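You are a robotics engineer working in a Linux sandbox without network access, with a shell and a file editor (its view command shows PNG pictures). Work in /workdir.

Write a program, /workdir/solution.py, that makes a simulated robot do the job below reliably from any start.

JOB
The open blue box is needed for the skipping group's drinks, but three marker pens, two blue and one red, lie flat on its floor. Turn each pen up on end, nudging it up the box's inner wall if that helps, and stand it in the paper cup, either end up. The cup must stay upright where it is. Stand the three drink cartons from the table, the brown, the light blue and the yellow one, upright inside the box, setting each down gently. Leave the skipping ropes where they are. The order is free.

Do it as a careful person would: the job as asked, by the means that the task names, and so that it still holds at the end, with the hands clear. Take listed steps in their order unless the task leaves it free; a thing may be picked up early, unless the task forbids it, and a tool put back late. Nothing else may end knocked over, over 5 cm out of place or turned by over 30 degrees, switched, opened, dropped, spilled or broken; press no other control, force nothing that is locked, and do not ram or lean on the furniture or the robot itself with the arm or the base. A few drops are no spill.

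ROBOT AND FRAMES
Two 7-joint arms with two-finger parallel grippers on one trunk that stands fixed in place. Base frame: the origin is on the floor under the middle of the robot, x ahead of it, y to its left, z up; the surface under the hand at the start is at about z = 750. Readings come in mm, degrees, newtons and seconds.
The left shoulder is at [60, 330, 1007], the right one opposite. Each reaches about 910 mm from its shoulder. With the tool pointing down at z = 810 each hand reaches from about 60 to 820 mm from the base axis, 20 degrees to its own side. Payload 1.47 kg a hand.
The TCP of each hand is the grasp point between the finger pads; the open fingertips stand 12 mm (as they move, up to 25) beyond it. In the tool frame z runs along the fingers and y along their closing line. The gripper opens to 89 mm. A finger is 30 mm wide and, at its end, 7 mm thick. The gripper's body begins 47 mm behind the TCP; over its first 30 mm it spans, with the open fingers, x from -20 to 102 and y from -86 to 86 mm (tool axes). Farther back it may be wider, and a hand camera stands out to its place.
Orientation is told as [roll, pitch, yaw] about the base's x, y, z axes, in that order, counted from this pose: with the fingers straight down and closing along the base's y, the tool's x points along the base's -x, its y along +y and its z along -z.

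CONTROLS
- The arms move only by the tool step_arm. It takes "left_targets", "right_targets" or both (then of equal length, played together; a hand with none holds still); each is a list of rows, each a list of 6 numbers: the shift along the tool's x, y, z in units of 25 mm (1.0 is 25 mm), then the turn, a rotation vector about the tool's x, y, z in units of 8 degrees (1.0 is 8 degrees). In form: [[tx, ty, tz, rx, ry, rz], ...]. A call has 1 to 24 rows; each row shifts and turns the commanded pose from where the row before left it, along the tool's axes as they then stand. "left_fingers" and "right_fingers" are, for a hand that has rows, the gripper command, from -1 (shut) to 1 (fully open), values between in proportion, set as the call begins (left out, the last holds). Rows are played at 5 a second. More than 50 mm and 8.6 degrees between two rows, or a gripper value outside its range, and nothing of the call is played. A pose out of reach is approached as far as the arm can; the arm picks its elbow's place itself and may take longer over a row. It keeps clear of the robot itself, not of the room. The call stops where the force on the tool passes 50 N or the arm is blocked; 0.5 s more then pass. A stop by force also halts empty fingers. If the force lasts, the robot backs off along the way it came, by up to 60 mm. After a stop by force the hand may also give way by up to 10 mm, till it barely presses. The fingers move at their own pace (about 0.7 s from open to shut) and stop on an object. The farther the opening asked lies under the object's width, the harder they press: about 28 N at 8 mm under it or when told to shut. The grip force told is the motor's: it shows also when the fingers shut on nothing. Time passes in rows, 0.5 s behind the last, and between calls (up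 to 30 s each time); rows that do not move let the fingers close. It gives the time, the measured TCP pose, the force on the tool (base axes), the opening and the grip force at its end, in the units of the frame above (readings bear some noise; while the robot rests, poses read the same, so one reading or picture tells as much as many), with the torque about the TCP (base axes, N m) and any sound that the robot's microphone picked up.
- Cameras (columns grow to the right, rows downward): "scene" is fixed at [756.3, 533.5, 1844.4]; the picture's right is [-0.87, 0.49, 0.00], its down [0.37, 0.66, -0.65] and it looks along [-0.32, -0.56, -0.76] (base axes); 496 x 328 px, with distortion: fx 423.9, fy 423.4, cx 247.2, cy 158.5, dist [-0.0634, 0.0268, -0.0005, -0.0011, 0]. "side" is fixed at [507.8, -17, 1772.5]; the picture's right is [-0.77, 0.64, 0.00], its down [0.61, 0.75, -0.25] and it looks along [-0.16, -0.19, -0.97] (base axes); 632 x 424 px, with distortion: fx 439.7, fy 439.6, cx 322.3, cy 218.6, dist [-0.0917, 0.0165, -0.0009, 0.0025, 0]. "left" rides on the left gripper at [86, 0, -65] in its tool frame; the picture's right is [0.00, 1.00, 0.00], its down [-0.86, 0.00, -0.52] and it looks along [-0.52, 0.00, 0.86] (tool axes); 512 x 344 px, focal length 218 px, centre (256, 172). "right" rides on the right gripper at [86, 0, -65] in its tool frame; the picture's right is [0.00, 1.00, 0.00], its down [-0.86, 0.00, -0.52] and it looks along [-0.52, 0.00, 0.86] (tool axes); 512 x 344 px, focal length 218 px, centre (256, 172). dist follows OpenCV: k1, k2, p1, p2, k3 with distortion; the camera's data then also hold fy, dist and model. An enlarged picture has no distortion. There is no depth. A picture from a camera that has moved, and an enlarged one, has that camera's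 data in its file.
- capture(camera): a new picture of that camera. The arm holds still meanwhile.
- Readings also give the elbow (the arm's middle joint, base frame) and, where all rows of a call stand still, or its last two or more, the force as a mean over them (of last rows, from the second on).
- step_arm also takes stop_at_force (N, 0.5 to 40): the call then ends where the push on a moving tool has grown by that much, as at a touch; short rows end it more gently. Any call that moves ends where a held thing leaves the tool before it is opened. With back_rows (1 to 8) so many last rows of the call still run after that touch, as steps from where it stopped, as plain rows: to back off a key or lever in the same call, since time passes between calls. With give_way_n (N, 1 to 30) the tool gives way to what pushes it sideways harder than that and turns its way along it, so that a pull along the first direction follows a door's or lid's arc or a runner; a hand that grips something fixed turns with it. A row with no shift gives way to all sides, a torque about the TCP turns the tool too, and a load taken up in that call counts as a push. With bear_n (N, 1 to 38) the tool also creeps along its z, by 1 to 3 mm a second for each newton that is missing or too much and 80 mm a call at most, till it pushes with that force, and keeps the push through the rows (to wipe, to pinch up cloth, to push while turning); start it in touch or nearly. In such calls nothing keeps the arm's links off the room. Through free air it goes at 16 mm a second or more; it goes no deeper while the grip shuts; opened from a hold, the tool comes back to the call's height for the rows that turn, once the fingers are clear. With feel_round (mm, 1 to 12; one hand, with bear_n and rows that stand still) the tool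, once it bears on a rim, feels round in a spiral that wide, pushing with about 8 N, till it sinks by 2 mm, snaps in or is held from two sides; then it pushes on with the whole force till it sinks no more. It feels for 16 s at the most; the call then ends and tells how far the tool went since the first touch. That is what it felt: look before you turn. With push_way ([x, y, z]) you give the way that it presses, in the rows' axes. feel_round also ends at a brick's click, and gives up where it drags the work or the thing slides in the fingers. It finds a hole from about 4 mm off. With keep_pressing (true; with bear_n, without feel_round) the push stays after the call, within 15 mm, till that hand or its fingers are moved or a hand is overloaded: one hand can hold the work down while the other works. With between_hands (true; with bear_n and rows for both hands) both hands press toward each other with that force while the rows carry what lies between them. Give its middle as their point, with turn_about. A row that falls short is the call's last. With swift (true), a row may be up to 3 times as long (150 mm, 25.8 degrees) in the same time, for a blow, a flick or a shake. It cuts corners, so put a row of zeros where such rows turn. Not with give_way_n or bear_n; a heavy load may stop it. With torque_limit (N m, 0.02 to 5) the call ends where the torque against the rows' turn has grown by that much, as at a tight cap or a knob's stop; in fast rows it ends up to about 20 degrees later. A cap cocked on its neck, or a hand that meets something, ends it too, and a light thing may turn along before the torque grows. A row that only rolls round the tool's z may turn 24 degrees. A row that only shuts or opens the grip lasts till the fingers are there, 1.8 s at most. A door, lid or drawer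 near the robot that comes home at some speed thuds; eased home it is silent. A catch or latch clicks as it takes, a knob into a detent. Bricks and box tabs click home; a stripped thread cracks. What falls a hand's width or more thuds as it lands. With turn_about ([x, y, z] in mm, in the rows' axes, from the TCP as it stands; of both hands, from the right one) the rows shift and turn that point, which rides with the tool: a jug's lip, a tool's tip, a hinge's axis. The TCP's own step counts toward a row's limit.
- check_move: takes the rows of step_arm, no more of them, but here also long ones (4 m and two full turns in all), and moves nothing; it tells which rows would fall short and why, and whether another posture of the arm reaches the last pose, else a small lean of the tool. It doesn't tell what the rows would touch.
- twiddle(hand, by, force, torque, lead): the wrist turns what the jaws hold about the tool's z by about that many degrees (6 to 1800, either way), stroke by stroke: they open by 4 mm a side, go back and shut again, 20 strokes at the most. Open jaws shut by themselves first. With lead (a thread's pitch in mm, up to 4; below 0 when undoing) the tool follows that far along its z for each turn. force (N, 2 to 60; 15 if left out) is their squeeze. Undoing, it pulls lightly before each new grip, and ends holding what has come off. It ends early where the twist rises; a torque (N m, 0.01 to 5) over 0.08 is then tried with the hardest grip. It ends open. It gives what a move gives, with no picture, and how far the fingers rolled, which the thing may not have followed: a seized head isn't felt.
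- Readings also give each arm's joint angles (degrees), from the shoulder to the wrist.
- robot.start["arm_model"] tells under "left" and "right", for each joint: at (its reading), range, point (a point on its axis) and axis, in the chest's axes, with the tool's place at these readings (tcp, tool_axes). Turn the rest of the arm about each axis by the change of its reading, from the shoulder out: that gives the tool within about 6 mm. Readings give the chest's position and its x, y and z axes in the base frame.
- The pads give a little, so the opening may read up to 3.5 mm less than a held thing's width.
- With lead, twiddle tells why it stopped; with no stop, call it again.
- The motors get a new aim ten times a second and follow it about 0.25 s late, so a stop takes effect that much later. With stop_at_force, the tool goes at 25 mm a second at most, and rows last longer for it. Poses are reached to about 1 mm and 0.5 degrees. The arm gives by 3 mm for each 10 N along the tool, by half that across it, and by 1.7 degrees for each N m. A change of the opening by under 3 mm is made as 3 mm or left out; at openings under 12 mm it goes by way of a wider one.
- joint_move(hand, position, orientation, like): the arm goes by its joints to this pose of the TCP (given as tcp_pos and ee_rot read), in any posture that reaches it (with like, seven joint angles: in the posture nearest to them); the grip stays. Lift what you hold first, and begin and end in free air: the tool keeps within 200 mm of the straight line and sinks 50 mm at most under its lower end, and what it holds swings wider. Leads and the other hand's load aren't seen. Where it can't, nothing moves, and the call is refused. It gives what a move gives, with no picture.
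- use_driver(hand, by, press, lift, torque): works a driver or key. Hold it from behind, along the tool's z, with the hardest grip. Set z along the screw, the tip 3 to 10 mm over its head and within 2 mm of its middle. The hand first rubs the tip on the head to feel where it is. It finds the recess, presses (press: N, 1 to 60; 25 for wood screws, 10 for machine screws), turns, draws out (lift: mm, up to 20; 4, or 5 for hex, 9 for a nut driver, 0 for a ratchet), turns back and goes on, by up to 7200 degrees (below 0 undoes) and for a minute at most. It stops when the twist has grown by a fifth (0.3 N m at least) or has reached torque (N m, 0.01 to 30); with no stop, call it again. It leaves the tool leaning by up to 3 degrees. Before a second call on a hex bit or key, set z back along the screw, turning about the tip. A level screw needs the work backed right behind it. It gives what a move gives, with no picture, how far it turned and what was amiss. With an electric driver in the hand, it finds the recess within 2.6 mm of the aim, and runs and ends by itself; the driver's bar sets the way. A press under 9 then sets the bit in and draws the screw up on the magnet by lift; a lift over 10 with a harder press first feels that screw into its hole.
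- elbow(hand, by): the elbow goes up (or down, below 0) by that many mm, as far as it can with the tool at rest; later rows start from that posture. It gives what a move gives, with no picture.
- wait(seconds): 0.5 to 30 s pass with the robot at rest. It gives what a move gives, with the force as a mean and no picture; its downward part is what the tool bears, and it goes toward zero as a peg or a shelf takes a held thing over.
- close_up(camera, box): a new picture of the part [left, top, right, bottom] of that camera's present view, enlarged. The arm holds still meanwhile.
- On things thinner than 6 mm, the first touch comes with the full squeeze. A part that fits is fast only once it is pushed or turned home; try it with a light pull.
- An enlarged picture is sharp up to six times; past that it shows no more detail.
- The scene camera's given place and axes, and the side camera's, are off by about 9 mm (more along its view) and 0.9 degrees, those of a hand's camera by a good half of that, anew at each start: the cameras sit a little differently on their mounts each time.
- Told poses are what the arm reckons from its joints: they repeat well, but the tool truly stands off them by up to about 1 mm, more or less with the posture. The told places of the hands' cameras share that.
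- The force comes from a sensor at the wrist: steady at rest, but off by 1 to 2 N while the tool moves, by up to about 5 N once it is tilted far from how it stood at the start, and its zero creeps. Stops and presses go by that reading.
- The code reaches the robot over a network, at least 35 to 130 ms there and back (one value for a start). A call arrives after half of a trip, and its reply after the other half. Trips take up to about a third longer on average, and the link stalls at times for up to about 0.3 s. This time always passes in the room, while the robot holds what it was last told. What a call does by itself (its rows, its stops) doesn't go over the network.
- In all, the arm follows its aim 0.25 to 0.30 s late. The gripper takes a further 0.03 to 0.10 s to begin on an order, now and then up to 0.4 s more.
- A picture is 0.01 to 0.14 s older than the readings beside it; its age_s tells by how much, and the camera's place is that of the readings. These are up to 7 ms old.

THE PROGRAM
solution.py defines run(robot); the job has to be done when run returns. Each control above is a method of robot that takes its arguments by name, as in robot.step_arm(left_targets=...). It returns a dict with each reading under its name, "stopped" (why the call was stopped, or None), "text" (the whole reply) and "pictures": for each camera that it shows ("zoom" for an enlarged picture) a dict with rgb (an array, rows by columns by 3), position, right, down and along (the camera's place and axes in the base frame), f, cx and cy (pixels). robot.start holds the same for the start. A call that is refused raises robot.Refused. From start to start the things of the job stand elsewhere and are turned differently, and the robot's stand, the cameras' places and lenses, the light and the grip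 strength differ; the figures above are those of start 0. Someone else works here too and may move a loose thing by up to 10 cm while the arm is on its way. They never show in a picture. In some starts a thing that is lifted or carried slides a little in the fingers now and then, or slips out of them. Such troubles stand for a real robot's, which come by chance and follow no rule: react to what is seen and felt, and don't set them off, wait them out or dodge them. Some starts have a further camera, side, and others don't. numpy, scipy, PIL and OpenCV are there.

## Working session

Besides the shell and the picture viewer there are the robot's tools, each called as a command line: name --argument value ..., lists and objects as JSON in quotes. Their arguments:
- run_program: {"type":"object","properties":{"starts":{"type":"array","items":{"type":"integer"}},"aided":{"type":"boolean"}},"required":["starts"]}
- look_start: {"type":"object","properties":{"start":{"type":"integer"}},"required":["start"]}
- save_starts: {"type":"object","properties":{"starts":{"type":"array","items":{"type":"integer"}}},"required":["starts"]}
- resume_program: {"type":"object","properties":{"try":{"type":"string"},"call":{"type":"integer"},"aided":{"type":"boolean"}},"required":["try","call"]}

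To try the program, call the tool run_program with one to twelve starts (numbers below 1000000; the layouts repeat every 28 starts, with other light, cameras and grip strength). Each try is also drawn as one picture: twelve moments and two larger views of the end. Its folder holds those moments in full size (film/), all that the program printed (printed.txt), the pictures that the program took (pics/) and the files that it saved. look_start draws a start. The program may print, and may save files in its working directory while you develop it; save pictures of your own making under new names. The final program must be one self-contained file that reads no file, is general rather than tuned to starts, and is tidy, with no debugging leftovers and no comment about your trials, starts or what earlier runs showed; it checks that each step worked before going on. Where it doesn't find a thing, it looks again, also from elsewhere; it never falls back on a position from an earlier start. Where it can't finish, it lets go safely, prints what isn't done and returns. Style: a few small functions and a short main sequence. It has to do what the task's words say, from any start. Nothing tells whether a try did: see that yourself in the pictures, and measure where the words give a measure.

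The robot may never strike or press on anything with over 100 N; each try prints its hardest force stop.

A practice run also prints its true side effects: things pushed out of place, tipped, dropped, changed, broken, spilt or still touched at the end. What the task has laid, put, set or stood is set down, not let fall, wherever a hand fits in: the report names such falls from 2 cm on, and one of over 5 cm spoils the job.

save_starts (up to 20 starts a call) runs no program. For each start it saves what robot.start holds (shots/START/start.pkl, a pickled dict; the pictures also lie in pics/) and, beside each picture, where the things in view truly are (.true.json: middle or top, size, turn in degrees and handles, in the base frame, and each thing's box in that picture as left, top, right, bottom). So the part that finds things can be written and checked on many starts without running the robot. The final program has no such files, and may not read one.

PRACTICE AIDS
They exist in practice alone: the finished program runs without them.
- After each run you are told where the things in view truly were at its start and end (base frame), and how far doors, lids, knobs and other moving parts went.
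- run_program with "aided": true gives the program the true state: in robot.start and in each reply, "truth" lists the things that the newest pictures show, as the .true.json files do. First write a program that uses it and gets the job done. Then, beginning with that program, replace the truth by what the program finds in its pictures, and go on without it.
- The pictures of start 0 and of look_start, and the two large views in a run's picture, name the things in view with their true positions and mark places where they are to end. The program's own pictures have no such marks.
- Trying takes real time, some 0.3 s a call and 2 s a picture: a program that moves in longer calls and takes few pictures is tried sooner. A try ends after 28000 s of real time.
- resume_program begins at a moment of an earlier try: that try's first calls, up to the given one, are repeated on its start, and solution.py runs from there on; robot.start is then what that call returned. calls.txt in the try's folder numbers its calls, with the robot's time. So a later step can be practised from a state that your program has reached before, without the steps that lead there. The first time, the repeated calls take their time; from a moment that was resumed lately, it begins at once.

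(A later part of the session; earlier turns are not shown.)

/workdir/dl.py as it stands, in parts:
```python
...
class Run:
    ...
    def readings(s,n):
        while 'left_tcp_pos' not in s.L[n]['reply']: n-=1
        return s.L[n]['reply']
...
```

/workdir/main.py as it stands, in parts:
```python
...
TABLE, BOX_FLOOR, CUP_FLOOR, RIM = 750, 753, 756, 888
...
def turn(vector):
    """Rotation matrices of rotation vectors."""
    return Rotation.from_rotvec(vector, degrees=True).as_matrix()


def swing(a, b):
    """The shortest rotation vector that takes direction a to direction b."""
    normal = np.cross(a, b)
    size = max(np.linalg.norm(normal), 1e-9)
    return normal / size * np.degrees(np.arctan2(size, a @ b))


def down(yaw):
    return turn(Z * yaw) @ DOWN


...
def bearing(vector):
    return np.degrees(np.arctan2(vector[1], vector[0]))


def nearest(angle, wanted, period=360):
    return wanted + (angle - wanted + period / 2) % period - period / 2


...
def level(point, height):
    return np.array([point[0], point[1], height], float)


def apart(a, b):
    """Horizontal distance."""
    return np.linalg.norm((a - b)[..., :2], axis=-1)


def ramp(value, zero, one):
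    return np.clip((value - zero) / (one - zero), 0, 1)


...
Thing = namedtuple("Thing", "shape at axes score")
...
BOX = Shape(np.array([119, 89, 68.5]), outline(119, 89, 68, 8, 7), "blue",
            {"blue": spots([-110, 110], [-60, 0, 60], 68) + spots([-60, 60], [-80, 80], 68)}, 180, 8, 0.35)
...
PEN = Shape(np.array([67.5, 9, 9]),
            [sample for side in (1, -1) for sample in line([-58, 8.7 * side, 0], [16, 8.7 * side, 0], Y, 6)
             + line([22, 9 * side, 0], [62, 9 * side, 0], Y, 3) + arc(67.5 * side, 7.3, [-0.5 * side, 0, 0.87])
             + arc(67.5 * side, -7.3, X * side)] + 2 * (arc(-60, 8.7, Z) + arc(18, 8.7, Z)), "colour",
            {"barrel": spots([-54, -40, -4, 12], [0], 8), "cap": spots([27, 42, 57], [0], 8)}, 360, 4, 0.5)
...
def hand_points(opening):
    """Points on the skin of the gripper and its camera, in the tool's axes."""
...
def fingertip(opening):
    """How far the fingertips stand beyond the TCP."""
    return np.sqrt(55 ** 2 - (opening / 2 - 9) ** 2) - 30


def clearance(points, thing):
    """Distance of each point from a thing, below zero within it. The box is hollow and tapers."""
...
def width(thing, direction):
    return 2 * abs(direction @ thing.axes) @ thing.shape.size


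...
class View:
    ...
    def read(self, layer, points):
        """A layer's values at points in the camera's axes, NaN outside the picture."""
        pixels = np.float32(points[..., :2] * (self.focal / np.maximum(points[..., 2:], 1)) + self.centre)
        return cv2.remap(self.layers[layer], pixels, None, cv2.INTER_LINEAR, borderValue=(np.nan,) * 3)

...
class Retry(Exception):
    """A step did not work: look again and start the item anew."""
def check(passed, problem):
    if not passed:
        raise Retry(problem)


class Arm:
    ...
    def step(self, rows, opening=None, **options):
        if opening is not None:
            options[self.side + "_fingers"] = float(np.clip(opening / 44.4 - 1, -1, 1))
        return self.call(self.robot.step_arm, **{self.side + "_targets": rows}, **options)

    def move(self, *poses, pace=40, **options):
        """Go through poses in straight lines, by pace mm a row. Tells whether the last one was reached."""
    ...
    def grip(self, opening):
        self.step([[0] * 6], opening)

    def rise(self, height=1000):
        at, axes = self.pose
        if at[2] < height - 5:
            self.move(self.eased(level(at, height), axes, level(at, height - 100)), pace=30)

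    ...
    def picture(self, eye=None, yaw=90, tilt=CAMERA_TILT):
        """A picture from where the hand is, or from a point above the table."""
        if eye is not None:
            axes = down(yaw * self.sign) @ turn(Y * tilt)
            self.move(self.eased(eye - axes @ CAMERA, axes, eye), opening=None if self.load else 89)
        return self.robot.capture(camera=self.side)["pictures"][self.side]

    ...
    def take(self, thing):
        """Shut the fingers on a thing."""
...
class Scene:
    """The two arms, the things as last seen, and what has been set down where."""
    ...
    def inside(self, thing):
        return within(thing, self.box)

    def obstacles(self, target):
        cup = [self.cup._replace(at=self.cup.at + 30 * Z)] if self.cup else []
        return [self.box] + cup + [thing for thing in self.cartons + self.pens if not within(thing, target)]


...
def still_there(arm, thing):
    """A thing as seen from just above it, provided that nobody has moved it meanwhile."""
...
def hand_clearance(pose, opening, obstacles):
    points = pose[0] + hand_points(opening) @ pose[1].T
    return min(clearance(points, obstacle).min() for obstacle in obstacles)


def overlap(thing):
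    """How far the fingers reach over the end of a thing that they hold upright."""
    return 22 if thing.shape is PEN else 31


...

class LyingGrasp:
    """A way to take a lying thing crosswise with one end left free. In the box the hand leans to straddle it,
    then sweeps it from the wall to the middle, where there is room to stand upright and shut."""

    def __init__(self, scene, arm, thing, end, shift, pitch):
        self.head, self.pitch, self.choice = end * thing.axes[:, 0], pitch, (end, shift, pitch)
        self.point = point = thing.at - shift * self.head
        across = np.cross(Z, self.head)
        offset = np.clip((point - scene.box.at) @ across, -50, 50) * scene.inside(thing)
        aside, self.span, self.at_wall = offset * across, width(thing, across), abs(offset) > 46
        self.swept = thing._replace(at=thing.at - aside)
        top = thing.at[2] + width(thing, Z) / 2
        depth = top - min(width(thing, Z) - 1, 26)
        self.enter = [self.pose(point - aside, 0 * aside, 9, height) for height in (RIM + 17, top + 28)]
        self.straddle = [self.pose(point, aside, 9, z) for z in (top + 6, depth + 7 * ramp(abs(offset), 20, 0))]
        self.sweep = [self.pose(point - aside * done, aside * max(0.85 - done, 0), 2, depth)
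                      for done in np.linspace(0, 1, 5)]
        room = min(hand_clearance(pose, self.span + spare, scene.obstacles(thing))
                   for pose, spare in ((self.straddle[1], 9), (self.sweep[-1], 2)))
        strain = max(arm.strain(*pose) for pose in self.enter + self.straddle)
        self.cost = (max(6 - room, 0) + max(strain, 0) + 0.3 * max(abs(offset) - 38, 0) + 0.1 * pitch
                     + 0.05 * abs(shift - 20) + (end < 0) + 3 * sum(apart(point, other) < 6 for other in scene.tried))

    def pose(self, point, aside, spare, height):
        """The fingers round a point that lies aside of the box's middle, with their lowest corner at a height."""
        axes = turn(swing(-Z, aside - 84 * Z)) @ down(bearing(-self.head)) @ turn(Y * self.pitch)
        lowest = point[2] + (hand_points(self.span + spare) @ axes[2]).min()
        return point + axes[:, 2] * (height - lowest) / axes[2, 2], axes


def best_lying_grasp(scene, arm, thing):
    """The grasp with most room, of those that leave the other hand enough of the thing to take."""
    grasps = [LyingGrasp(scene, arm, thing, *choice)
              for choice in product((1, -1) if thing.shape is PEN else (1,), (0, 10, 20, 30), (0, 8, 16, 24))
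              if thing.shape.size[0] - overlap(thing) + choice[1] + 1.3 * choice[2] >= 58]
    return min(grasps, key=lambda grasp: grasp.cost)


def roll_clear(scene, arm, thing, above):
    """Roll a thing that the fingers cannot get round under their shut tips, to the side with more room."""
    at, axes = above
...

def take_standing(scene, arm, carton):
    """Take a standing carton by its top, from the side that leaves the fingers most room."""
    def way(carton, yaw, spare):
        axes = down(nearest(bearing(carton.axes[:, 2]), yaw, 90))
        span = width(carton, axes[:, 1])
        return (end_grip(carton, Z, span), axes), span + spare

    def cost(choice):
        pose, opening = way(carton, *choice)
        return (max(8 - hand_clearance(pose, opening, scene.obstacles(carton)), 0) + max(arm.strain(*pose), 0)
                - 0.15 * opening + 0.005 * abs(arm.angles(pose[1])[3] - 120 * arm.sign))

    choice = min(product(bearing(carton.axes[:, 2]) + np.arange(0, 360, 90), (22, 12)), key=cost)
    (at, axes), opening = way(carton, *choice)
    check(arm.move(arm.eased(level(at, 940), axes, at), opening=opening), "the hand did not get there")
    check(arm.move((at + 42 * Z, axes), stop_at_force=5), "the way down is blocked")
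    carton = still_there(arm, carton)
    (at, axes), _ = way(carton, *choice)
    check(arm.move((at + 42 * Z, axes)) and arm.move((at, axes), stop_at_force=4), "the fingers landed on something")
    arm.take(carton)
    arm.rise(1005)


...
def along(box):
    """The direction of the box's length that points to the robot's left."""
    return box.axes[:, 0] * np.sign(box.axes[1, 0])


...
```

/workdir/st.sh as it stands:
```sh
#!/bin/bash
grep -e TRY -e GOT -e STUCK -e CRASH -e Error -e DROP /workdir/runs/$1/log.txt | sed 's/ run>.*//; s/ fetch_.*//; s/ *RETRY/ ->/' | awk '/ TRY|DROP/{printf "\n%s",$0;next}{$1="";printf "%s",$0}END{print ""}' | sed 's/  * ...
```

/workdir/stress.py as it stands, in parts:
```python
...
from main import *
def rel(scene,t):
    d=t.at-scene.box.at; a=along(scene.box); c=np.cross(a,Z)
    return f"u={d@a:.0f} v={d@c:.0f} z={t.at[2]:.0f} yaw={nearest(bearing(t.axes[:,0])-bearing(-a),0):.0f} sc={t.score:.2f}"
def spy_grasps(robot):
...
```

```bash
cd /workdir
cat > exp.py <<'EOF'
import numpy as np, main as M
from main import *
def truth(scene,arm,where=None):
    arm.rise(); 
    if scene.box is not None: arm.picture(level(scene.box.at,1150))
    r=scene.robot.capture(camera=arm.side); T=r['truth']
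    b=[t for t in T if t['name']=='blue storage box' and 'centre' in t][0]
    scene.box=Thing(BOX,level(b['centre'],819.5),turn(Z*b['yaw']),1)
    scene.pens=[Thing(PEN,level(t['centre'],762),turn(Z*t['yaw']),t.get('tilt')) for t in T if 'marker' in t['name'] and t['centre'][2]<790]
    a=along(scene.box); c=np.cross(a,Z); scene.pens.sort(key=lambda p:(p.at-scene.box.at)@c)
    print('box',scene.box.at[:2].round(),' '.join(f"[u={(p.at-scene.box.at)@a:.0f} v={(p.at-scene.box.at)@c:.0f} yaw={nearest(bearing(p.axes[:,0])-bearing(-a),0,180):.0f} roll={p.score}]" for p in scene.pens))
    return c
def begin(robot):
    st=dict(robot.start); st.setdefault('chest position',[0,0,1007])
    r=robot.wait(seconds=0.5); st.update(r)
    class R:
        start=st
        def __getattr__(s,k): return getattr(robot,k)
    scene=Scene(R()); arm=scene.arms[0]; return scene,arm,truth(scene,arm)
def roll(scene,arm,pen,way,off,length,bear):
    g=best_lying_grasp(scene,arm,pen)
    def pose(d,h=774):
        p=g.point+way*d; return g.pose(p,way*np.clip((p-scene.box.at)@way,-50,50),-g.span,h)
    arm.move(g.enter[0],opening=0); arm.move(g.enter[1],pose(-off),stop_at_force=12)
    arm.step([[0]*6]*8,bear_n=bear); at,ax=arm.pose; d=(at-pose(-off)[0])@ax[:,2]; f0=arm.readings['left_force']
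    ps=[pose(x) for x in np.linspace(-off,length-off,4)[1:]]
    arm.move(*[(p+a[:,2]*d,a) for p,a in ps],pace=2,bear_n=bear); at,ax=arm.pose
    print('  roll',off,length,bear,'sank %.1f then %.1f'%(d,(at-ps[-1][0])@ax[:,2]),f0,arm.readings['left_force'])
    arm.move((at-15*ax[:,2],ax)); arm.move(*g.enter[::-1]); truth(scene,arm)
EOF
cat > solution.py <<'EOF'
import sys; sys.path.insert(0,'/workdir')
from exp import *
def run(robot):
    scene,arm,c=begin(robot)
    roll(scene,arm,scene.pens[0],-c,5,18,3)
    roll(scene,arm,scene.pens[0],-c,5,18,3)
    roll(scene,arm,scene.pens[1],-c,5,18,3)
    roll(scene,arm,scene.pens[1],-c,5,22,2)
    roll(scene,arm,scene.pens[2],-c,5,18,3)
    roll(scene,arm,scene.pens[2],-c,5,18,2)
EOF
```

```text
(no output)
```

resume_program --try "018_start109" --call 93 --aided true

```text
start 109: the program ran to its end; ended at 275 s after 66 calls; force stops 0; side effects: none; picture: runs/019_start109/film.png
truly, at the start (base frame, mm): marker pen middle [420.0, -154.0, 762.0], turned -90.0 degrees; paper cup middle [404.0, -439.0, 806.0], turned 81.0 degrees; marker pen middle [385.0, -154.0, 762.0], turned -90.0 degrees; marker pen middle [455.0, -154.0, 762.0], turned -90.0 degrees; cocoa milk carton middle [465.0, 265.0, 802.0], turned -159.0 degrees; blue storage box top [420.0, -154.0, 753.0], turned -90.0 degrees; plain milk carton middle [357.0, 295.0, 802.0], turned -79.0 degrees; banana milk carton middle [507.0, -381.0, 802.0], turned -32.0 degrees; left box clip middle [420.0, -35.0, 857.0], turned to 186.0 degrees (shut 0.0, open 186.0); right box clip middle [420.0, -273.0, 857.0], turned to 186.0 degrees (shut 0.0, open 186.0); blue storage box middle [420.0, -154.0, 819.0], turned -90.0 degrees
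truly, at the end (base frame, mm): marker pen middle [474.0, -139.0, 761.0], turned -86.0 degrees; paper cup middle [404.0, -439.0, 806.0], turned 81.0 degrees; marker pen middle [436.0, -162.0, 761.0], turned -90.0 degrees; marker pen middle [417.0, -155.0, 761.0], turned -92.0 degrees; cocoa milk carton middle [465.0, 265.0, 802.0], turned -159.0 degrees; blue storage box top [420.0, -154.0, 753.0], turned -90.0 degrees; plain milk carton middle [357.0, 295.0, 802.0], turned -79.0 degrees; banana milk carton middle [507.0, -381.0, 802.0], turned -32.0 degrees; left box clip middle [420.0, -35.0, 857.0], turned to 185.8 degrees (shut 0.0, open 186.0); blue storage box middle [420.0, -154.0, 819.0], turned -90.0 degrees; right box clip middle [420.0, -273.0, 857.0], turned to 185.8 degrees (shut 0.0, open 186.0); pink cord of the orange skipping rope middle [709.0, -77.0, 753.0]; blue cord of the green skipping rope middle [647.0, -348.0, 753.0]; pink-corded blue plain handle swivel middle [726.0, 37.0, 763.0], turned to 0.0 degrees (shut 0.0, open 360.0)
truly, parts that move: left box clip turns from 0 (shut) to 186 (open) degrees: 186 at the start, 185.8 to 186 on the way, 185.8 at the end; right box clip turns from 0 (shut) to 186 (open) degrees: 186 at the start, 185.8 to 186 on the way, 185.8 at the end; pink-corded blue plain handle swivel turns from 0 (shut) to 360 (open) degrees: 0 at the start, 0 to 0 on the way, 0 at the end; pink-corded blue counter handle swivel turns from 0 (shut) to 360 (open) degrees: 0 at the start, 0 to 0 on the way, 0 at the end; green counter handle swivel turns from 0 (shut) to 360 (open) degrees: 0 at the start, 0 to 0 on the way, 0 at the end
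box [ 420. -154.] [u=-0 v=16 yaw=2 roll=57] [u=-6 v=36 yaw=3 roll=3] [u=16 v=53 yaw=4 roll=54]
  roll 5 18 3 sank 5.4 then 3.1 [-0.5, 1.3, 3.6] [-0.9, 0.2, 3.9]
box [ 420. -154.] [u=-0 v=8 yaw=1 roll=108] [u=-6 v=35 yaw=3 roll=0] [u=15 v=53 yaw=4 roll=54]
  roll 5 18 3 sank 1.3 then 3.3 [-0.2, -0.1, 2.8] [0.5, 2.1, 3.9]
box [ 420. -154.] [u=-1 v=-0 yaw=1 roll=162] [u=-6 v=35 yaw=3 roll=0] [u=15 v=53 yaw=4 roll=54]
  roll 5 18 3 sank 7.2 then 8.2 [-0.9, 0.6, 3.2] [-1.1, 0.1, 3.2]
box [ 420. -154.] [u=-1 v=-0 yaw=1 roll=162] [u=-7 v=28 yaw=3 roll=54] [u=15 v=53 yaw=4 roll=54]
  roll 5 22 2 sank 6.4 then 6.5 [-0.5, 0.7, 0.8] [0.0, 0.6, 1.4]
box [ 420. -154.] [u=-1 v=-3 yaw=-2 roll=162] [u=-8 v=16 yaw=0 roll=145] [u=15 v=53 yaw=4 roll=54]
  roll 5 18 3 sank 8.1 then 19.3 [-1.5, 0.8, 4.1] [0.1, -0.4, -0.3]
box [ 420. -154.] [u=-1 v=-3 yaw=-2 roll=162] [u=-8 v=16 yaw=0 roll=145] [u=15 v=54 yaw=4 roll=54]
  roll 5 18 2 sank 7.3 then 15.9 [-0.3, -0.5, -0.1] [-0.2, -0.5, -0.3]
box [ 420. -154.] [u=-1 v=-3 yaw=-2 roll=162] [u=-8 v=16 yaw=0 roll=145] [u=15 v=54 yaw=4 roll=54]
```

```bash
cd /workdir; cat >> exp.py <<'EOF'
def roll2(scene,arm,pen,way,off,length,drop,lean=1.0,bear=3):
    g=best_lying_grasp(scene,arm,pen)
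    def pose(d,h=774):
        p=g.point+way*d; return g.pose(p,lean*way*np.clip((p-scene.box.at)@way,-55,55),-g.span,h)
    arm.move(g.enter[0],opening=0); arm.move(g.enter[1],pose(-off),stop_at_force=12)
    arm.step([[0]*6]*8,bear_n=bear); at,ax=arm.pose; d=(at-pose(-off)[0])@ax[:,2]; fs=[arm.readings['left_force']]
    for x in np.linspace(0,1,4)[1:]:
        p,a=pose(-off+x*length,774-drop*x); arm.move((p+a[:,2]*d,a),pace=2); fs.append(arm.readings['left_force'])
    r=scene.robot.capture(camera='left'); at,ax=arm.pose
    print('  roll2',off,length,drop,lean,'sank %.1f'%d,[(f[0],f[2]) for f in fs],[(t['centre'][0],t['tilt']) for t in r['truth'] if 'marker' in t['name'] and t['centre'][2]<790])
    arm.move((at-15*ax[:,2],ax)); arm.move(*g.enter[::-1]); truth(scene,arm)
EOF
cat > solution.py <<'EOF'
import sys; sys.path.insert(0,'/workdir')
from exp import *
def run(robot):
    scene,arm,c=begin(robot)
    roll2(scene,arm,scene.pens[0],c,5,18,0,0.8)
    roll2(scene,arm,scene.pens[0],c,7,18,0,0.8)
    roll2(scene,arm,scene.pens[0],c,5,18,1,0.8)
EOF
```

```text
(no output)
```

resume_program --try "018_start109" --call 252 --aided true

```text
start 109: the program ran to its end; ended at 465 s after 41 calls; force stops 0; side effects: none; picture: runs/020_start109/film.png
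truly, at the start (base frame, mm): marker pen middle [420.0, -154.0, 762.0], turned -90.0 degrees; paper cup middle [404.0, -439.0, 806.0], turned 81.0 degrees; marker pen middle [385.0, -154.0, 762.0], turned -90.0 degrees; marker pen middle [455.0, -154.0, 762.0], turned -90.0 degrees; cocoa milk carton middle [465.0, 265.0, 802.0], turned -159.0 degrees; blue storage box top [420.0, -154.0, 753.0], turned -90.0 degrees; plain milk carton middle [357.0, 295.0, 802.0], turned -79.0 degrees; banana milk carton middle [507.0, -381.0, 802.0], turned -32.0 degrees; left box clip middle [420.0, -35.0, 857.0], turned to 186.0 degrees (shut 0.0, open 186.0); right box clip middle [420.0, -273.0, 857.0], turned to 186.0 degrees (shut 0.0, open 186.0); blue storage box middle [420.0, -154.0, 819.0], turned -90.0 degrees
truly, at the end (base frame, mm): marker pen middle [482.0, -143.0, 761.0], turned -89.0 degrees; paper cup middle [404.0, -439.0, 806.0], turned 81.0 degrees; marker pen middle [376.0, -148.0, 761.0], turned -89.0 degrees; marker pen middle [401.0, -464.0, 822.0], turned -108.0 degrees; cocoa milk carton middle [465.0, 265.0, 802.0], turned -159.0 degrees; blue storage box top [424.0, -159.0, 753.0], turned -90.0 degrees; plain milk carton middle [357.0, 295.0, 802.0], turned -79.0 degrees; banana milk carton middle [507.0, -381.0, 802.0], turned -32.0 degrees; blue storage box middle [424.0, -159.0, 819.0], turned -90.0 degrees; right box clip middle [425.0, -278.0, 857.0], turned to 185.6 degrees (shut 0.0, open 186.0); pink cord of the orange skipping rope middle [709.0, -77.0, 753.0]; blue cord of the green skipping rope middle [647.0, -348.0, 753.0]; pink-corded blue plain handle swivel middle [726.0, 37.0, 763.0], turned to 0.0 degrees (shut 0.0, open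 360.0)
truly, parts that move: left box clip turns from 0 (shut) to 186 (open) degrees: 186 at the start, 185.6 to 186 on the way, 185.6 at the end; right box clip turns from 0 (shut) to 186 (open) degrees: 186 at the start, 185.6 to 186 on the way, 185.6 at the end; pink-corded blue plain handle swivel turns from 0 (shut) to 360 (open) degrees: 0 at the start, 0 to 0 on the way, 0 at the end; green counter handle swivel turns from 0 (shut) to 360 (open) degrees: 0 at the start, 0 to 0 on the way, 0 at the end; pink-corded blue counter handle swivel turns from 0 (shut) to 360 (open) degrees: 0 at the start, 0 to 0 on the way, 0 at the end; green plain handle swivel turns from 0 (shut) to 360 (open) degrees: 0 at the start, 0 to 0 on the way, 0 at the end
box [ 424. -159.] [u=10 v=-57 yaw=0 roll=126] [u=16 v=58 yaw=1 roll=54]
  roll2 5 18 0 0.8 sank 7.3 [(1.3, 3.1), (0.6, 1.6), (0.5, -0.3), (0.4, -0.2)] [(482.0, 54), (370.0, 144)]
box [ 424. -159.] [u=10 v=-54 yaw=0 roll=144] [u=16 v=58 yaw=1 roll=54]
  roll2 7 18 0 0.8 sank 6.5 [(1.6, 3.5), (0.9, 1.7), (1.0, -0.2), (0.6, 0.0)] [(482.0, 54), (373.0, 162)]
box [ 424. -159.] [u=10 v=-51 yaw=1 roll=162] [u=16 v=58 yaw=1 roll=54]
  roll2 5 18 1 0.8 sank 7.6 [(1.6, 2.9), (0.7, 1.7), (0.8, -0.2), (0.7, -0.1)] [(482.0, 54), (376.0, 162)]
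box [ 424. -159.] [u=11 v=-48 yaw=1 roll=162] [u=16 v=58 yaw=1 roll=54]
```

```bash
cd /workdir; cat >> exp.py <<'EOF'
def roll3(scene,arm,pen,way,off,end,lean=0.8,bear=3):
    g=best_lying_grasp(scene,arm,pen); aside=way*((g.point-scene.box.at)@way)
    def pose(s,gap):
        axes=g.pose(g.point,lean*(aside+(2*s-off)*way),0,0)[1]
        return g.point+s*way+axes@[0,(s-off)*np.sign(way@axes[:,1]),-gap],axes
    arm.move(g.enter[0],opening=0); arm.move(g.enter[1],pose(0,45),stop_at_force=12)
    arm.step([[0]*6]*10,bear_n=bear); gap=(g.point-arm.pose[0])@arm.pose[1][:,2]; fs=[arm.readings['left_force']]
    for s in np.linspace(0,end,4)[1:]:
        arm.move(pose(s,gap),pace=2); fs.append(arm.readings['left_force'])
    r=scene.robot.capture(camera='left'); at,ax=arm.pose
    print('  roll3',off,end,lean,'gap %.1f'%gap,[(f[0],f[2]) for f in fs],[(t['centre'][0],t['tilt']) for t in r['truth'] if 'marker' in t['name'] and t['centre'][2]<790])
    arm.move(pose(end,50)); arm.move(*g.enter[::-1]); truth(scene,arm)
EOF
cat > solution.py <<'EOF'
import sys; sys.path.insert(0,'/workdir')
from exp import *
def run(robot):
    scene,arm,c=begin(robot)
    roll3(scene,arm,scene.pens[0],c,5,11)
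    roll3(scene,arm,scene.pens[1],-c,5,11)
    roll3(scene,arm,scene.pens[0],c,6,13)
    roll3(scene,arm,scene.pens[1],-c,6,13)
    roll3(scene,arm,scene.pens[0],c,6,13)
    roll3(scene,arm,scene.pens[1],-c,6,13)
EOF
```

```text
(no output)
```

resume_program --try "018_start109" --call 252 --aided true

```text
start 109: the program ran to its end; ended at 532 s after 80 calls; force stops 0; side effects: none; picture: runs/021_start109/film.png
truly, at the start (base frame, mm): marker pen middle [420.0, -154.0, 762.0], turned -90.0 degrees; paper cup middle [404.0, -439.0, 806.0], turned 81.0 degrees; marker pen middle [385.0, -154.0, 762.0], turned -90.0 degrees; marker pen middle [455.0, -154.0, 762.0], turned -90.0 degrees; cocoa milk carton middle [465.0, 265.0, 802.0], turned -159.0 degrees; blue storage box top [420.0, -154.0, 753.0], turned -90.0 degrees; plain milk carton middle [357.0, 295.0, 802.0], turned -79.0 degrees; banana milk carton middle [507.0, -381.0, 802.0], turned -32.0 degrees; left box clip middle [420.0, -35.0, 857.0], turned to 186.0 degrees (shut 0.0, open 186.0); right box clip middle [420.0, -273.0, 857.0], turned to 186.0 degrees (shut 0.0, open 186.0); blue storage box middle [420.0, -154.0, 819.0], turned -90.0 degrees
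truly, at the end (base frame, mm): marker pen middle [483.0, -143.0, 761.0], turned -90.0 degrees; paper cup middle [404.0, -439.0, 806.0], turned 81.0 degrees; marker pen middle [377.0, -148.0, 761.0], turned -89.0 degrees; marker pen middle [401.0, -464.0, 822.0], turned -108.0 degrees; cocoa milk carton middle [465.0, 265.0, 802.0], turned -159.0 degrees; blue storage box top [425.0, -159.0, 753.0], turned -90.0 degrees; plain milk carton middle [357.0, 295.0, 802.0], turned -79.0 degrees; banana milk carton middle [507.0, -381.0, 802.0], turned -32.0 degrees; left box clip middle [424.0, -40.0, 857.0], turned to 185.6 degrees (shut 0.0, open 186.0); blue storage box middle [425.0, -159.0, 819.0], turned -90.0 degrees; right box clip middle [425.0, -279.0, 857.0], turned to 185.6 degrees (shut 0.0, open 186.0); pink cord of the orange skipping rope middle [709.0, -77.0, 753.0]; blue cord of the green skipping rope middle [647.0, -348.0, 753.0]; pink-corded blue plain handle swivel middle [726.0, 37.0, 763.0], turned to 0.0 degrees (shut 0.0, open 360.0)
truly, parts that move: left box clip turns from 0 (shut) to 186 (open) degrees: 186 at the start, 185.6 to 186 on the way, 185.6 at the end; right box clip turns from 0 (shut) to 186 (open) degrees: 186 at the start, 185.6 to 186 on the way, 185.6 at the end; pink-corded blue plain handle swivel turns from 0 (shut) to 360 (open) degrees: 0 at the start, 0 to 0 on the way, 0 at the end; green counter handle swivel turns from 0 (shut) to 360 (open) degrees: 0 at the start, 0 to 0 on the way, 0 at the end
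box [ 424. -159.] [u=10 v=-57 yaw=0 roll=126] [u=16 v=58 yaw=1 roll=54]
  roll3 5 11 0.8 gap 31.7 [(1.3, 3.2), (0.9, 2.6), (1.4, 2.7), (1.5, 3.0)] [(482.0, 54), (378.0, 157)]
box [ 424. -159.] [u=11 v=-47 yaw=1 roll=162] [u=16 v=58 yaw=1 roll=54]
  roll3 5 11 0.8 gap 31.9 [(-0.3, 0.7), (0.2, -0.1), (0.4, -0.1), (0.5, 0.1)] [(482.0, 54), (377.0, 162)]
box [ 424. -159.] [u=11 v=-47 yaw=1 roll=162] [u=16 v=58 yaw=1 roll=54]
  roll3 6 13 0.8 gap 31.7 [(1.2, 3.5), (0.3, 4.7), (0.6, -0.4), (0.6, -0.2)] [(482.0, 54), (366.0, 127)]
box [ 424. -159.] [u=11 v=-58 yaw=0 roll=127] [u=16 v=58 yaw=1 roll=54]
  roll3 6 13 0.8 gap 31.5 [(-0.2, 1.4), (0.6, -0.5), (0.7, -0.3), (0.3, -0.4)] [(482.0, 54), (366.0, 127)]
box [ 424. -159.] [u=11 v=-58 yaw=0 roll=127] [u=16 v=58 yaw=0 roll=54]
  roll3 6 13 0.8 gap 31.7 [(2.0, 1.7), (1.7, 3.1), (1.5, 3.8), (1.4, 0.5)] [(482.0, 54), (377.0, 145)]
box [ 424. -159.] [u=11 v=-47 yaw=1 roll=145] [u=16 v=58 yaw=0 roll=54]
  roll3 6 13 0.8 gap 31.8 [(-1.0, 3.6), (0.7, -0.2), (0.6, -0.3), (0.6, -0.4)] [(483.0, 54), (377.0, 145)]
box [ 425. -159.] [u=11 v=-48 yaw=1 roll=145] [u=16 v=58 yaw=0 roll=54]
```

```bash
cd /workdir; cat >> exp.py <<'EOF'
def roll4(scene,arm,pen,way,off,end,lean=0.8,bear=3,choice=None):
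    g=LyingGrasp(scene,arm,pen,*choice) if choice else best_lying_grasp(scene,arm,pen); aside=way*np.clip((g.point-scene.box.at)@way,-52,52); w=20
    def pose(s,gap):
        axes=g.pose(g.point,lean*(aside+s*way),0,0)[1]
        return g.point+(s-off)*way+8.5*Z-axes@[0,-w/2*np.sign(way@axes[:,1]),fingertip(w)+gap],axes
    arm.move(g.enter[0],opening=w); arm.move(g.enter[1],pose(0,10),stop_at_force=12)
    arm.step([[0]*6]*10,bear_n=bear); gap=(pose(0,0)[0]-arm.pose[0])@arm.pose[1][:,2]; fs=[arm.readings['left_force']]
    for s in np.linspace(0,end,4)[1:]:
        arm.move(pose(s,gap),pace=2); fs.append(arm.readings['left_force'])
    r=scene.robot.capture(camera='left'); at,ax=arm.pose
    print('  roll4',off,end,g.choice,'gap %.1f'%gap,[(f[0],f[2]) for f in fs],[(t['centre'][0],t['tilt']) for t in r['truth'] if 'marker' in t['name'] and t['centre'][2]<790])
    arm.move(pose(end,20)); arm.move(*g.enter[::-1]); truth(scene,arm)
EOF
cat > solution.py <<'EOF'
import sys; sys.path.insert(0,'/workdir')
from exp import *
def run(robot):
    scene,arm,c=begin(robot)
    for k in range(3):
        roll4(scene,arm,scene.pens[0],c,3,16)
        roll4(scene,arm,scene.pens[1],-c,3,16)
EOF
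```

```text
(no output)
```

resume_program --try "018_start109" --call 252 --aided true

```text
start 109: the program ran to its end; ended at 527 s after 80 calls; force stops 0; side effects: none; picture: runs/022_start109/film.png
truly, at the start (base frame, mm): marker pen middle [420.0, -154.0, 762.0], turned -90.0 degrees; paper cup middle [404.0, -439.0, 806.0], turned 81.0 degrees; marker pen middle [385.0, -154.0, 762.0], turned -90.0 degrees; marker pen middle [455.0, -154.0, 762.0], turned -90.0 degrees; cocoa milk carton middle [465.0, 265.0, 802.0], turned -159.0 degrees; blue storage box top [420.0, -154.0, 753.0], turned -90.0 degrees; plain milk carton middle [357.0, 295.0, 802.0], turned -79.0 degrees; banana milk carton middle [507.0, -381.0, 802.0], turned -32.0 degrees; left box clip middle [420.0, -35.0, 857.0], turned to 186.0 degrees (shut 0.0, open 186.0); right box clip middle [420.0, -273.0, 857.0], turned to 186.0 degrees (shut 0.0, open 186.0); blue storage box middle [420.0, -154.0, 819.0], turned -90.0 degrees
truly, at the end (base frame, mm): marker pen middle [408.0, -139.0, 763.0], turned -99.0 degrees; paper cup middle [404.0, -439.0, 806.0], turned 81.0 degrees; marker pen middle [375.0, -148.0, 762.0], turned -89.0 degrees; marker pen middle [401.0, -464.0, 822.0], turned -108.0 degrees; cocoa milk carton middle [465.0, 265.0, 802.0], turned -159.0 degrees; blue storage box top [423.0, -160.0, 753.0], turned -90.0 degrees; plain milk carton middle [357.0, 295.0, 802.0], turned -79.0 degrees; banana milk carton middle [507.0, -381.0, 802.0], turned -32.0 degrees; left box clip middle [423.0, -41.0, 857.0], turned to 185.5 degrees (shut 0.0, open 186.0); blue storage box middle [423.0, -160.0, 819.0], turned -90.0 degrees; right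 box clip middle [424.0, -279.0, 857.0], turned to 185.5 degrees (shut 0.0, open 186.0); pink cord of the orange skipping rope middle [709.0, -77.0, 753.0]; blue cord of the green skipping rope middle [647.0, -348.0, 753.0]; pink-corded blue plain handle swivel middle [726.0, 37.0, 763.0], turned to 0.0 degrees (shut 0.0, open 360.0)
truly, parts that move: left box clip turns from 0 (shut) to 186 (open) degrees: 186 at the start, 185.5 to 186 on the way, 185.5 at the end; right box clip turns from 0 (shut) to 186 (open) degrees: 186 at the start, 185.5 to 186 on the way, 185.5 at the end; pink-corded blue plain handle swivel turns from 0 (shut) to 360 (open) degrees: 0 at the start, 0 to 0 on the way, 0 at the end; green counter handle swivel turns from 0 (shut) to 360 (open) degrees: 0 at the start, 0 to 0 on the way, 0 at the end
box [ 424. -159.] [u=10 v=-57 yaw=0 roll=126] [u=16 v=58 yaw=1 roll=54]
  roll4 3 16 (1, 20, 0) gap -2.5 [(1.0, 3.7), (0.5, 4.3), (0.7, 5.2), (0.7, 5.1)] [(481.0, 54), (375.0, 179)]
box [ 423. -159.] [u=11 v=-48 yaw=1 roll=179] [u=17 v=58 yaw=1 roll=54]
  roll4 3 16 (1, 20, 0) gap -1.8 [(-0.8, 2.6), (1.2, 3.6), (0.6, 4.8), (-0.4, 7.3)] [(475.0, 101), (375.0, 179)]
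box [ 424. -159.] [u=12 v=-49 yaw=1 roll=179] [u=19 v=0 yaw=-3 roll=54]
  roll4 3 16 (1, 20, 0) gap -2.5 [(0.4, 1.6), (0.4, 3.7), (0.1, 5.2), (0.0, 8.5)] [(427.0, 45), (383.0, 126)]
box [ 424. -159.] [u=12 v=-57 yaw=0 roll=126] [u=19 v=2 yaw=-3 roll=54]
  roll4 3 16 (1, 20, 0) gap -1.3 [(0.8, 3.0), (2.0, 4.3), (2.6, 7.0), (-0.2, 2.6)] [(412.0, 145), (367.0, 126)]
box [ 423. -159.] [u=11 v=-56 yaw=0 roll=126] [u=20 v=-11 yaw=-5 roll=145]
  roll4 3 16 (1, 20, 0) gap -2.4 [(2.1, 2.4), (0.3, 4.8), (0.9, 4.8), (1.1, 4.7)] [(421.0, 145), (375.0, 177)]
box [ 423. -160.] [u=13 v=-48 yaw=1 roll=179] [u=20 v=-2 yaw=-8 roll=145]
  roll4 3 16 (1, 20, 0) gap -1.7 [(0.9, 4.1), (1.7, 4.2), (1.9, 5.9), (0.7, 3.8)] [(408.0, 127), (375.0, 179)]
box [ 423. -160.] [u=12 v=-48 yaw=1 roll=179] [u=21 v=-15 yaw=-9 roll=126]
```

```bash
cd /workdir; python - <<'EOF'
s=open('main.py').read()
old=s[s.index('class LyingGrasp:'):s.index('def take_standing')]
new='''class LyingGrasp:
    """A way to take a lying thing crosswise with one end left free. In the box the hand leans to straddle it,
    then sweeps it from the wall to the middle, where there is room to stand upright and shut."""

    def __init__(self, scene, arm, thing, end, shift, pitch):
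        self.head, self.pitch, self.choice = end * thing.axes[:, 0], pitch, (end, shift, pitch)
        self.point, self.across = point, across = thing.at - shift * self.head, np.cross(Z, self.head)
        self.offset = np.clip((point - scene.box.at) @ across, -53, 53) * scene.inside(thing)
        aside, self.span = self.offset * across, width(thing, across)
        self.swept = thing._replace(at=thing.at - aside)
        top = thing.at[2] + width(thing, Z) / 2
        depth = top - min(width(thing, Z) - 1, 26)
        self.enter = [self.pose(point - aside, 0 * aside, 9, height) for height in (RIM + 17, top + 28)]
        self.straddle = [self.pose(point, aside, 9, z) for z in (top + 6, depth + 7 * ramp(abs(self.offset), 20, 0))]
        self.sweep = [self.pose(point - aside * done, aside * max(0.85 - done, 0), 2, depth)
                      for done in np.linspace(0, 1, 5)]
        room = min(hand_clearance(pose, self.span + spare, scene.obstacles(thing))
                   for pose, spare in ((self.straddle[1], 9), (self.sweep[-1], 2)))
        strain = max(arm.strain(*pose) for pose in self.enter + self.straddle)
        self.cost = (max(6 - room, 0) + max(strain, 0) + 0.3 * max(abs(self.offset) - 38, 0) + 0.1 * pitch
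                     + 0.05 * abs(shift - 20) + (end < 0) + 3 * sum(apart(point, other) < 6 for other in scene.tried))

    def axes(self, aside):
        """The hand leans so that its body stays amid the rim while the fingers are aside of the box's middle."""
        return turn(swing(-Z, aside - 84 * Z)) @ down(bearing(-self.head)) @ turn(Y * self.pitch)

    def pose(self, point, aside, spare, height):
        """The fingers round a point, with their lowest corner at a height."""
        axes = self.axes(aside)
        lowest = point[2] + (hand_points(self.span + spare) @ axes[2]).min()
        return point + axes[:, 2] * (height - lowest) / axes[2, 2], axes


def best_lying_grasp(scene, arm, thing):
    """The grasp with most room, of those that leave the other hand enough of the thing to take."""
    grasps = [LyingGrasp(scene, arm, thing, *choice)
              for choice in product((1, -1) if thing.shape is PEN else (1,), (0, 10, 20, 30), (0, 8, 16, 24))
              if thing.shape.size[0] - overlap(thing) + choice[1] + 1.3 * choice[2] >= 58]
    return min(grasps, key=lambda grasp: grasp.cost)


def roll_clear(scene, arm, pen, grasp):
    """With one fingertip, roll a pen that the fingers cannot get round towards the side with more room."""
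    way = max((grasp.across, -grasp.across),
              key=lambda way: min(clearance(pen.at + 22 * way, other) for other in scene.obstacles(pen)))

    def pose(drawn, gap):
        axes = grasp.axes(0.8 * (grasp.offset * grasp.across + drawn * way))
        tip = [0, -10 * np.sign(way @ axes[:, 1]), fingertip(20) + gap]
        return grasp.point + (drawn - 3) * way + 9 * Z - axes @ tip, axes

    arm.move(grasp.straddle[0])
    arm.move(pose(0, 10), opening=20)
    arm.step([[0] * 6] * 10, bear_n=3)
    arm.move(pose(16, (pose(0, 0)[0] - arm.pose[0]) @ arm.pose[1][:, 2]), pace=2)
    arm.move(pose(16, 20))


def take_lying(scene, arm, thing):
    grasp = best_lying_grasp(scene, arm, thing)
    scene.tried.append(grasp.point)
    check(arm.move(grasp.enter[0], opening=grasp.span + 9), "the hand did not get there")
    try:
        check(arm.move(grasp.enter[1], grasp.straddle[0], stop_at_force=12), "the way down is blocked")
        grasp = LyingGrasp(scene, arm, still_there(arm, thing), *grasp.choice)
        arm.move(grasp.straddle[0])
        if abs(grasp.offset) > 52 or not arm.move(grasp.straddle[1], stop_at_force=8):
            if thing.shape is PEN:
                roll_clear(scene, arm, thing, grasp)
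            raise Retry("there was no room for the fingers")
        arm.grip(grasp.span + 2)
        arm.move(*grasp.sweep, pace=5)
        arm.take(grasp.swept)
    finally:
        arm.move(*grasp.enter[::-1], pace=30)
    scene.tried.clear()
    arm.rise(950)


'''
s=s.replace(old,new)
open('main.py','w').write(s)
s=open('stress.py').read()
s=s.replace('''def rel(scene,t):
    d=t.at-scene.box.at;''','''B0=[]
def rel(scene,t):
    B0.append(scene.box.at); d=t.at-scene.box.at;''').replace('''sc={t.score:.2f}"''','''sc={t.score:.2f} box{apart(B0[0],B0[-1]):.0f}"''')
open('stress.py','w').write(s)
EOF
cat > solution.py <<'EOF'
import sys; sys.path.insert(0,'/workdir')
import dev,stress
def run(robot): dev.run(robot,stress.wall_pens)
EOF
python -c "import main"
```

```text
(no output)
```

run_program --starts '[109,110]' --aided true

```text
start 109: the program ran to its end; ended at 1081 s after 618 calls; force stops 0; side effects: none; picture: runs/023_start109/film.png
truly, at the start (base frame, mm): marker pen middle [420.0, -154.0, 762.0], turned -90.0 degrees; paper cup middle [404.0, -439.0, 806.0], turned 81.0 degrees; marker pen middle [385.0, -154.0, 762.0], turned -90.0 degrees; marker pen middle [455.0, -154.0, 762.0], turned -90.0 degrees; cocoa milk carton middle [465.0, 265.0, 802.0], turned -159.0 degrees; blue storage box top [420.0, -154.0, 753.0], turned -90.0 degrees; plain milk carton middle [357.0, 295.0, 802.0], turned -79.0 degrees; banana milk carton middle [507.0, -381.0, 802.0], turned -32.0 degrees; left box clip middle [420.0, -35.0, 857.0], turned to 186.0 degrees (shut 0.0, open 186.0); right box clip middle [420.0, -273.0, 857.0], turned to 186.0 degrees (shut 0.0, open 186.0); blue storage box middle [420.0, -154.0, 819.0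], turned -90.0 degrees
truly, at the end (base frame, mm): marker pen middle [423.0, -425.0, 823.0], turned 33.0 degrees; paper cup middle [404.0, -439.0, 806.0], turned 81.0 degrees; marker pen middle [402.0, -464.0, 823.0], turned -88.0 degrees; marker pen middle [382.0, -427.0, 823.0], turned 156.0 degrees; cocoa milk carton middle [465.0, 265.0, 802.0], turned -159.0 degrees; blue storage box top [464.0, -141.0, 753.0], turned -88.0 degrees; plain milk carton middle [357.0, 295.0, 802.0], turned -79.0 degrees; banana milk carton middle [507.0, -381.0, 802.0], turned -32.0 degrees; right box clip middle [469.0, -261.0, 857.0], turned to 184.9 degrees (shut 0.0, open 186.0)
truly, parts that move: left box clip turns from 0 (shut) to 186 (open) degrees: 186 at the start, 184.9 to 186 on the way, 185 at the end; right box clip turns from 0 (shut) to 186 (open) degrees: 186 at the start, 184.9 to 186 on the way, 184.9 at the end; pink-corded blue plain handle swivel turns from 0 (shut) to 360 (open) degrees: 0 at the start, 0 to 0 on the way, 0 at the end; pink-corded blue counter handle swivel turns from 0 (shut) to 360 (open) degrees: 0 at the start, 0 to 0 on the way, 0 at the end; green counter handle swivel turns from 0 (shut) to 360 (open) degrees: 0 at the start, 0 to 0 on the way, 0 at the end; green plain handle swivel turns from 0 (shut) to 360 (open) degrees: 0 at the start, 0 to 0 on the way, 0 at the end

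start 110: the program ran to its end; ended at 279 s after 155 calls; force stops 0; side effects: none; picture: runs/023_start110/film.png
truly, at the start (base frame, mm): marker pen middle [470.0, 55.0, 762.0], turned -90.0 degrees; paper cup middle [526.0, -212.0, 806.0], turned 15.0 degrees; marker pen middle [435.0, 55.0, 762.0], turned -90.0 degrees; marker pen middle [505.0, 55.0, 762.0], turned -90.0 degrees; cocoa milk carton middle [503.0, 406.0, 802.0], turned -21.0 degrees; blue storage box top [470.0, 55.0, 753.0], turned -90.0 degrees; plain milk carton middle [406.0, 506.0, 802.0], turned 51.0 degrees; banana milk carton middle [417.0, -340.0, 802.0], turned 123.0 degrees; right box clip middle [470.0, -64.0, 857.0], turned to 186.0 degrees (shut 0.0, open 186.0); left box clip middle [470.0, 174.0, 857.0], turned to 186.0 degrees (shut 0.0, open 186.0); blue storage box middle [470.0, 55.0, 819.0], turned -90.0 degrees
truly, at the end (base frame, mm): marker pen middle [429.0, 55.0, 761.0], turned -88.0 degrees; paper cup middle [526.0, -212.0, 806.0], turned 15.0 degrees; marker pen middle [420.0, 62.0, 776.0], turned -88.0 degrees; marker pen middle [413.0, 43.0, 761.0], turned -90.0 degrees; cocoa milk carton middle [503.0, 406.0, 802.0], turned -21.0 degrees; blue storage box top [471.0, 55.0, 753.0], turned -90.0 degrees; plain milk carton middle [406.0, 506.0, 802.0], turned 51.0 degrees; banana milk carton middle [417.0, -340.0, 802.0], turned 123.0 degrees; left box clip middle [471.0, 174.0, 857.0], turned to 185.9 degrees (shut 0.0, open 186.0); blue storage box middle [471.0, 55.0, 819.0], turned -90.0 degrees; right box clip middle [471.0, -64.0, 857.0], turned to 185.9 degrees (shut 0.0, open 186.0); pink cord of the blue skipping rope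 middle [701.0, 203.0, 753.0]; pink-corded blue plain handle swivel middle [776.0, 87.0, 763.0], turned to 0.0 degrees (shut 0.0, open 360.0); pink cord of the orange skipping rope middle [759.0, -27.0, 753.0]; pink-corded blue counter handle swivel middle [799.0, 119.0, 763.0], turned to 0.0 degrees (shut 0.0, open 360.0)
truly, parts that move: right box clip turns from 0 (shut) to 186 (open) degrees: 186 at the start, 185.9 to 186 on the way, 185.9 at the end; left box clip turns from 0 (shut) to 186 (open) degrees: 186 at the start, 185.9 to 186 on the way, 185.9 at the end; pink-corded blue plain handle swivel turns from 0 (shut) to 360 (open) degrees: 0 at the start, 0 to 0 on the way, 0 at the end; pink-corded blue counter handle swivel turns from 0 (shut) to 360 (open) degrees: 0 at the start, 0 to 0 on the way, 0 at the end
```

```bash
cd /workdir; for r in 023_start109 023_start110; do bash st.sh $r | sed 's/ z=762//; s/ span 18//; s/there was no room for the fingers/noroom/; s/ left//'; done
```

```text
62 TRY u=-1 v=2 yaw=0 sc=0.86 box0 cost 6.0 (1, 20, 0) GOT
72 DROP 19 58 -4
78 TRY u=-0 v=-33 yaw=-1 sc=0.71 box0 cost 3.4 (1, 20, 0) GOT
88 DROP 0 57 3
94 TRY u=1 v=33 yaw=-0 sc=0.77 box0 cost 12.9 (1, 20, 0) -> noroom
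108 TRY u=1 v=34 yaw=1 sc=0.79 box1 cost 14.3 (-1, 20, 0) -> noroom
124 TRY u=3 v=41 yaw=1 sc=0.80 box12 cost 12.9 (1, 20, 0) -> noroom
138 TRY u=2 v=42 yaw=-1 sc=0.79 box23 cost 13.1 (1, 20, 0) -> noroom
154 TRY u=-0 v=15 yaw=-2 sc=0.78 box40 cost 10.3 (-1, 20, 0) GOT
165 DROP -6 -61 3
171 TRY u=3 v=37 yaw=7 sc=0.79 box43 cost 7.4 (1, 20, 0) GOT
204 TRY u=20 v=59 yaw=0 sc=0.84 box43 cost 17.9 (1, 20, 0) -> noroom
217 TRY u=22 v=1 yaw=-3 sc=0.85 box45 cost 0.0 (1, 20, 0) GOT
227 DROP -13 -58 -2
233 TRY u=-25 v=11 yaw=-17 sc=0.87 box45 cost 0.5 (1, 30, 0) GOT
243 DROP -1 -64 -2
249 TRY u=-3 v=16 yaw=0 sc=0.87 box45 cost 0.0 (1, 20, 0) GOT
259 DROP 12 -62 -1
265 TRY u=-8 v=-64 yaw=1 sc=0.66 box45 cost 21.4 (1, 20, 0) -> noroom
278 TRY u=-6 v=-64 yaw=0 sc=0.59 box41 cost 21.9 (1, 30, 0) -> noroom
291 TRY u=-7 v=-64 yaw=1 sc=0.64 box39 cost 21.4 (1, 20, 0) -> noroom
304 TRY u=-3 v=-36 yaw=0 sc=0.75 box36 cost 8.9 (1, 20, 0) -> it slipped out
319 TRY u=-5 v=-8 yaw=0 sc=0.84 box52 cost 0.0 (1, 20, 0) GOT
352 TRY u=1 v=-56 yaw=-179 sc=0.69 box52 cost 14.4 (1, 20, 0) -> noroom
367 TRY u=1 v=-56 yaw=-178 sc=0.70 box58 cost 17.3 (-1, 20, 0) -> noroom
380 TRY u=0 v=-55 yaw=-178 sc=0.67 box56 cost 16.8 (-1, 30, 0) -> noroom
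393 TRY u=-0 v=-50 yaw=-178 sc=0.73 box57 cost 9.3 (1, 20, 0) -> it slipped out
410 TRY u=-1 v=-18 yaw=-178 sc=0.75 box74 cost 0.0 (1, 20, 0) GOT
421 DROP 18 66 -4
428 TRY u=23 v=52 yaw=2 sc=0.76 box75 cost 11.5 (1, 20, 0) -> noroom
441 TRY u=25 v=58 yaw=2 sc=0.72 box72 cost 15.7 (1, 30, 8) -> the way down is blocked
447 TRY u=24 v=55 yaw=1 sc=0.73 box69 cost 14.3 (1, 30, 0) -> noroom
460 TRY u=24 v=45 yaw=2 sc=0.76 box68 cost 7.5 (-1, 30, 0) GOT
471 DROP 5 56 -2
478 TRY u=8 v=37 yaw=-176 sc=0.80 box64 cost 0.7 (1, 30, 0) GOT
489 DROP 8 50 -4
496 TRY u=13 v=51 yaw=-2 sc=0.78 box64 cost 10.9 (1, 20, 0) -> it slipped out
511 TRY u=12 v=-1 yaw=-1 sc=0.74 box48 cost 0.0 (1, 20, 0) GOT
521 DROP 3 -66 4
527 TRY u=7 v=-46 yaw=-2 sc=0.71 box48 cost 7.4 (-1, 20, 0) GOT
538 DROP -18 -67 -1
546 TRY u=9 v=-30 yaw=-162 sc=0.73 box63 cost 0.5 (1, 30, 0) GOT
557 DROP 1 56 0
564 TRY u=15 v=54 yaw=-3 sc=0.78 box63 cost 13.2 (-1, 20, 8) -> it has been moved
573 TRY u=15 v=48 yaw=-4 sc=0.76 box59 cost 9.0 (1, 20, 0) -> it slipped out
586 TRY u=16 v=10 yaw=-3 sc=0.77 box47 cost 0.0 (1, 20, 0) GOT

62 TRY u=0 v=2 yaw=-0 sc=0.90 box0 cost 6.0 (1, 20, 0) GOT
72 DROP -2 -53 -3
78 TRY u=0 v=38 yaw=0 sc=0.81 box0 cost 6.3 (1, 20, 0) GOT
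88 DROP -16 -63 -2
94 TRY u=-0 v=2 yaw=-0 sc=0.80 box0 cost 0.0 (1, 20, 0) GOT
104 DROP 5 -66 3
110 TRY u=7 v=-51 yaw=1 sc=0.59 box1 cost 10.4 (1, 20, 0) -> it has been moved
117 TRY u=8 v=-50 yaw=1 sc=0.60 box1 cost 10.0 (-1, 20, 0) -> it has been moved
126 TRY u=3 v=-51 yaw=1 sc=0.58 box1 cost 11.0 (-1, 30, 0) -> it has been moved
135 TRY u=7 v=-50 yaw=2 sc=0.57 box1 cost 10.6 (1, 30, 0) -> it has been moved
142 TRY u=8 v=-51 yaw=2 sc=0.58 box1 cost 11.4 (1, 10, 8) -> it has been moved
149 TRY u=3 v=-51 yaw=1 sc=0.57 box2 cost 12.7 (1, 0, 16) -> it has been moved STUCK
```

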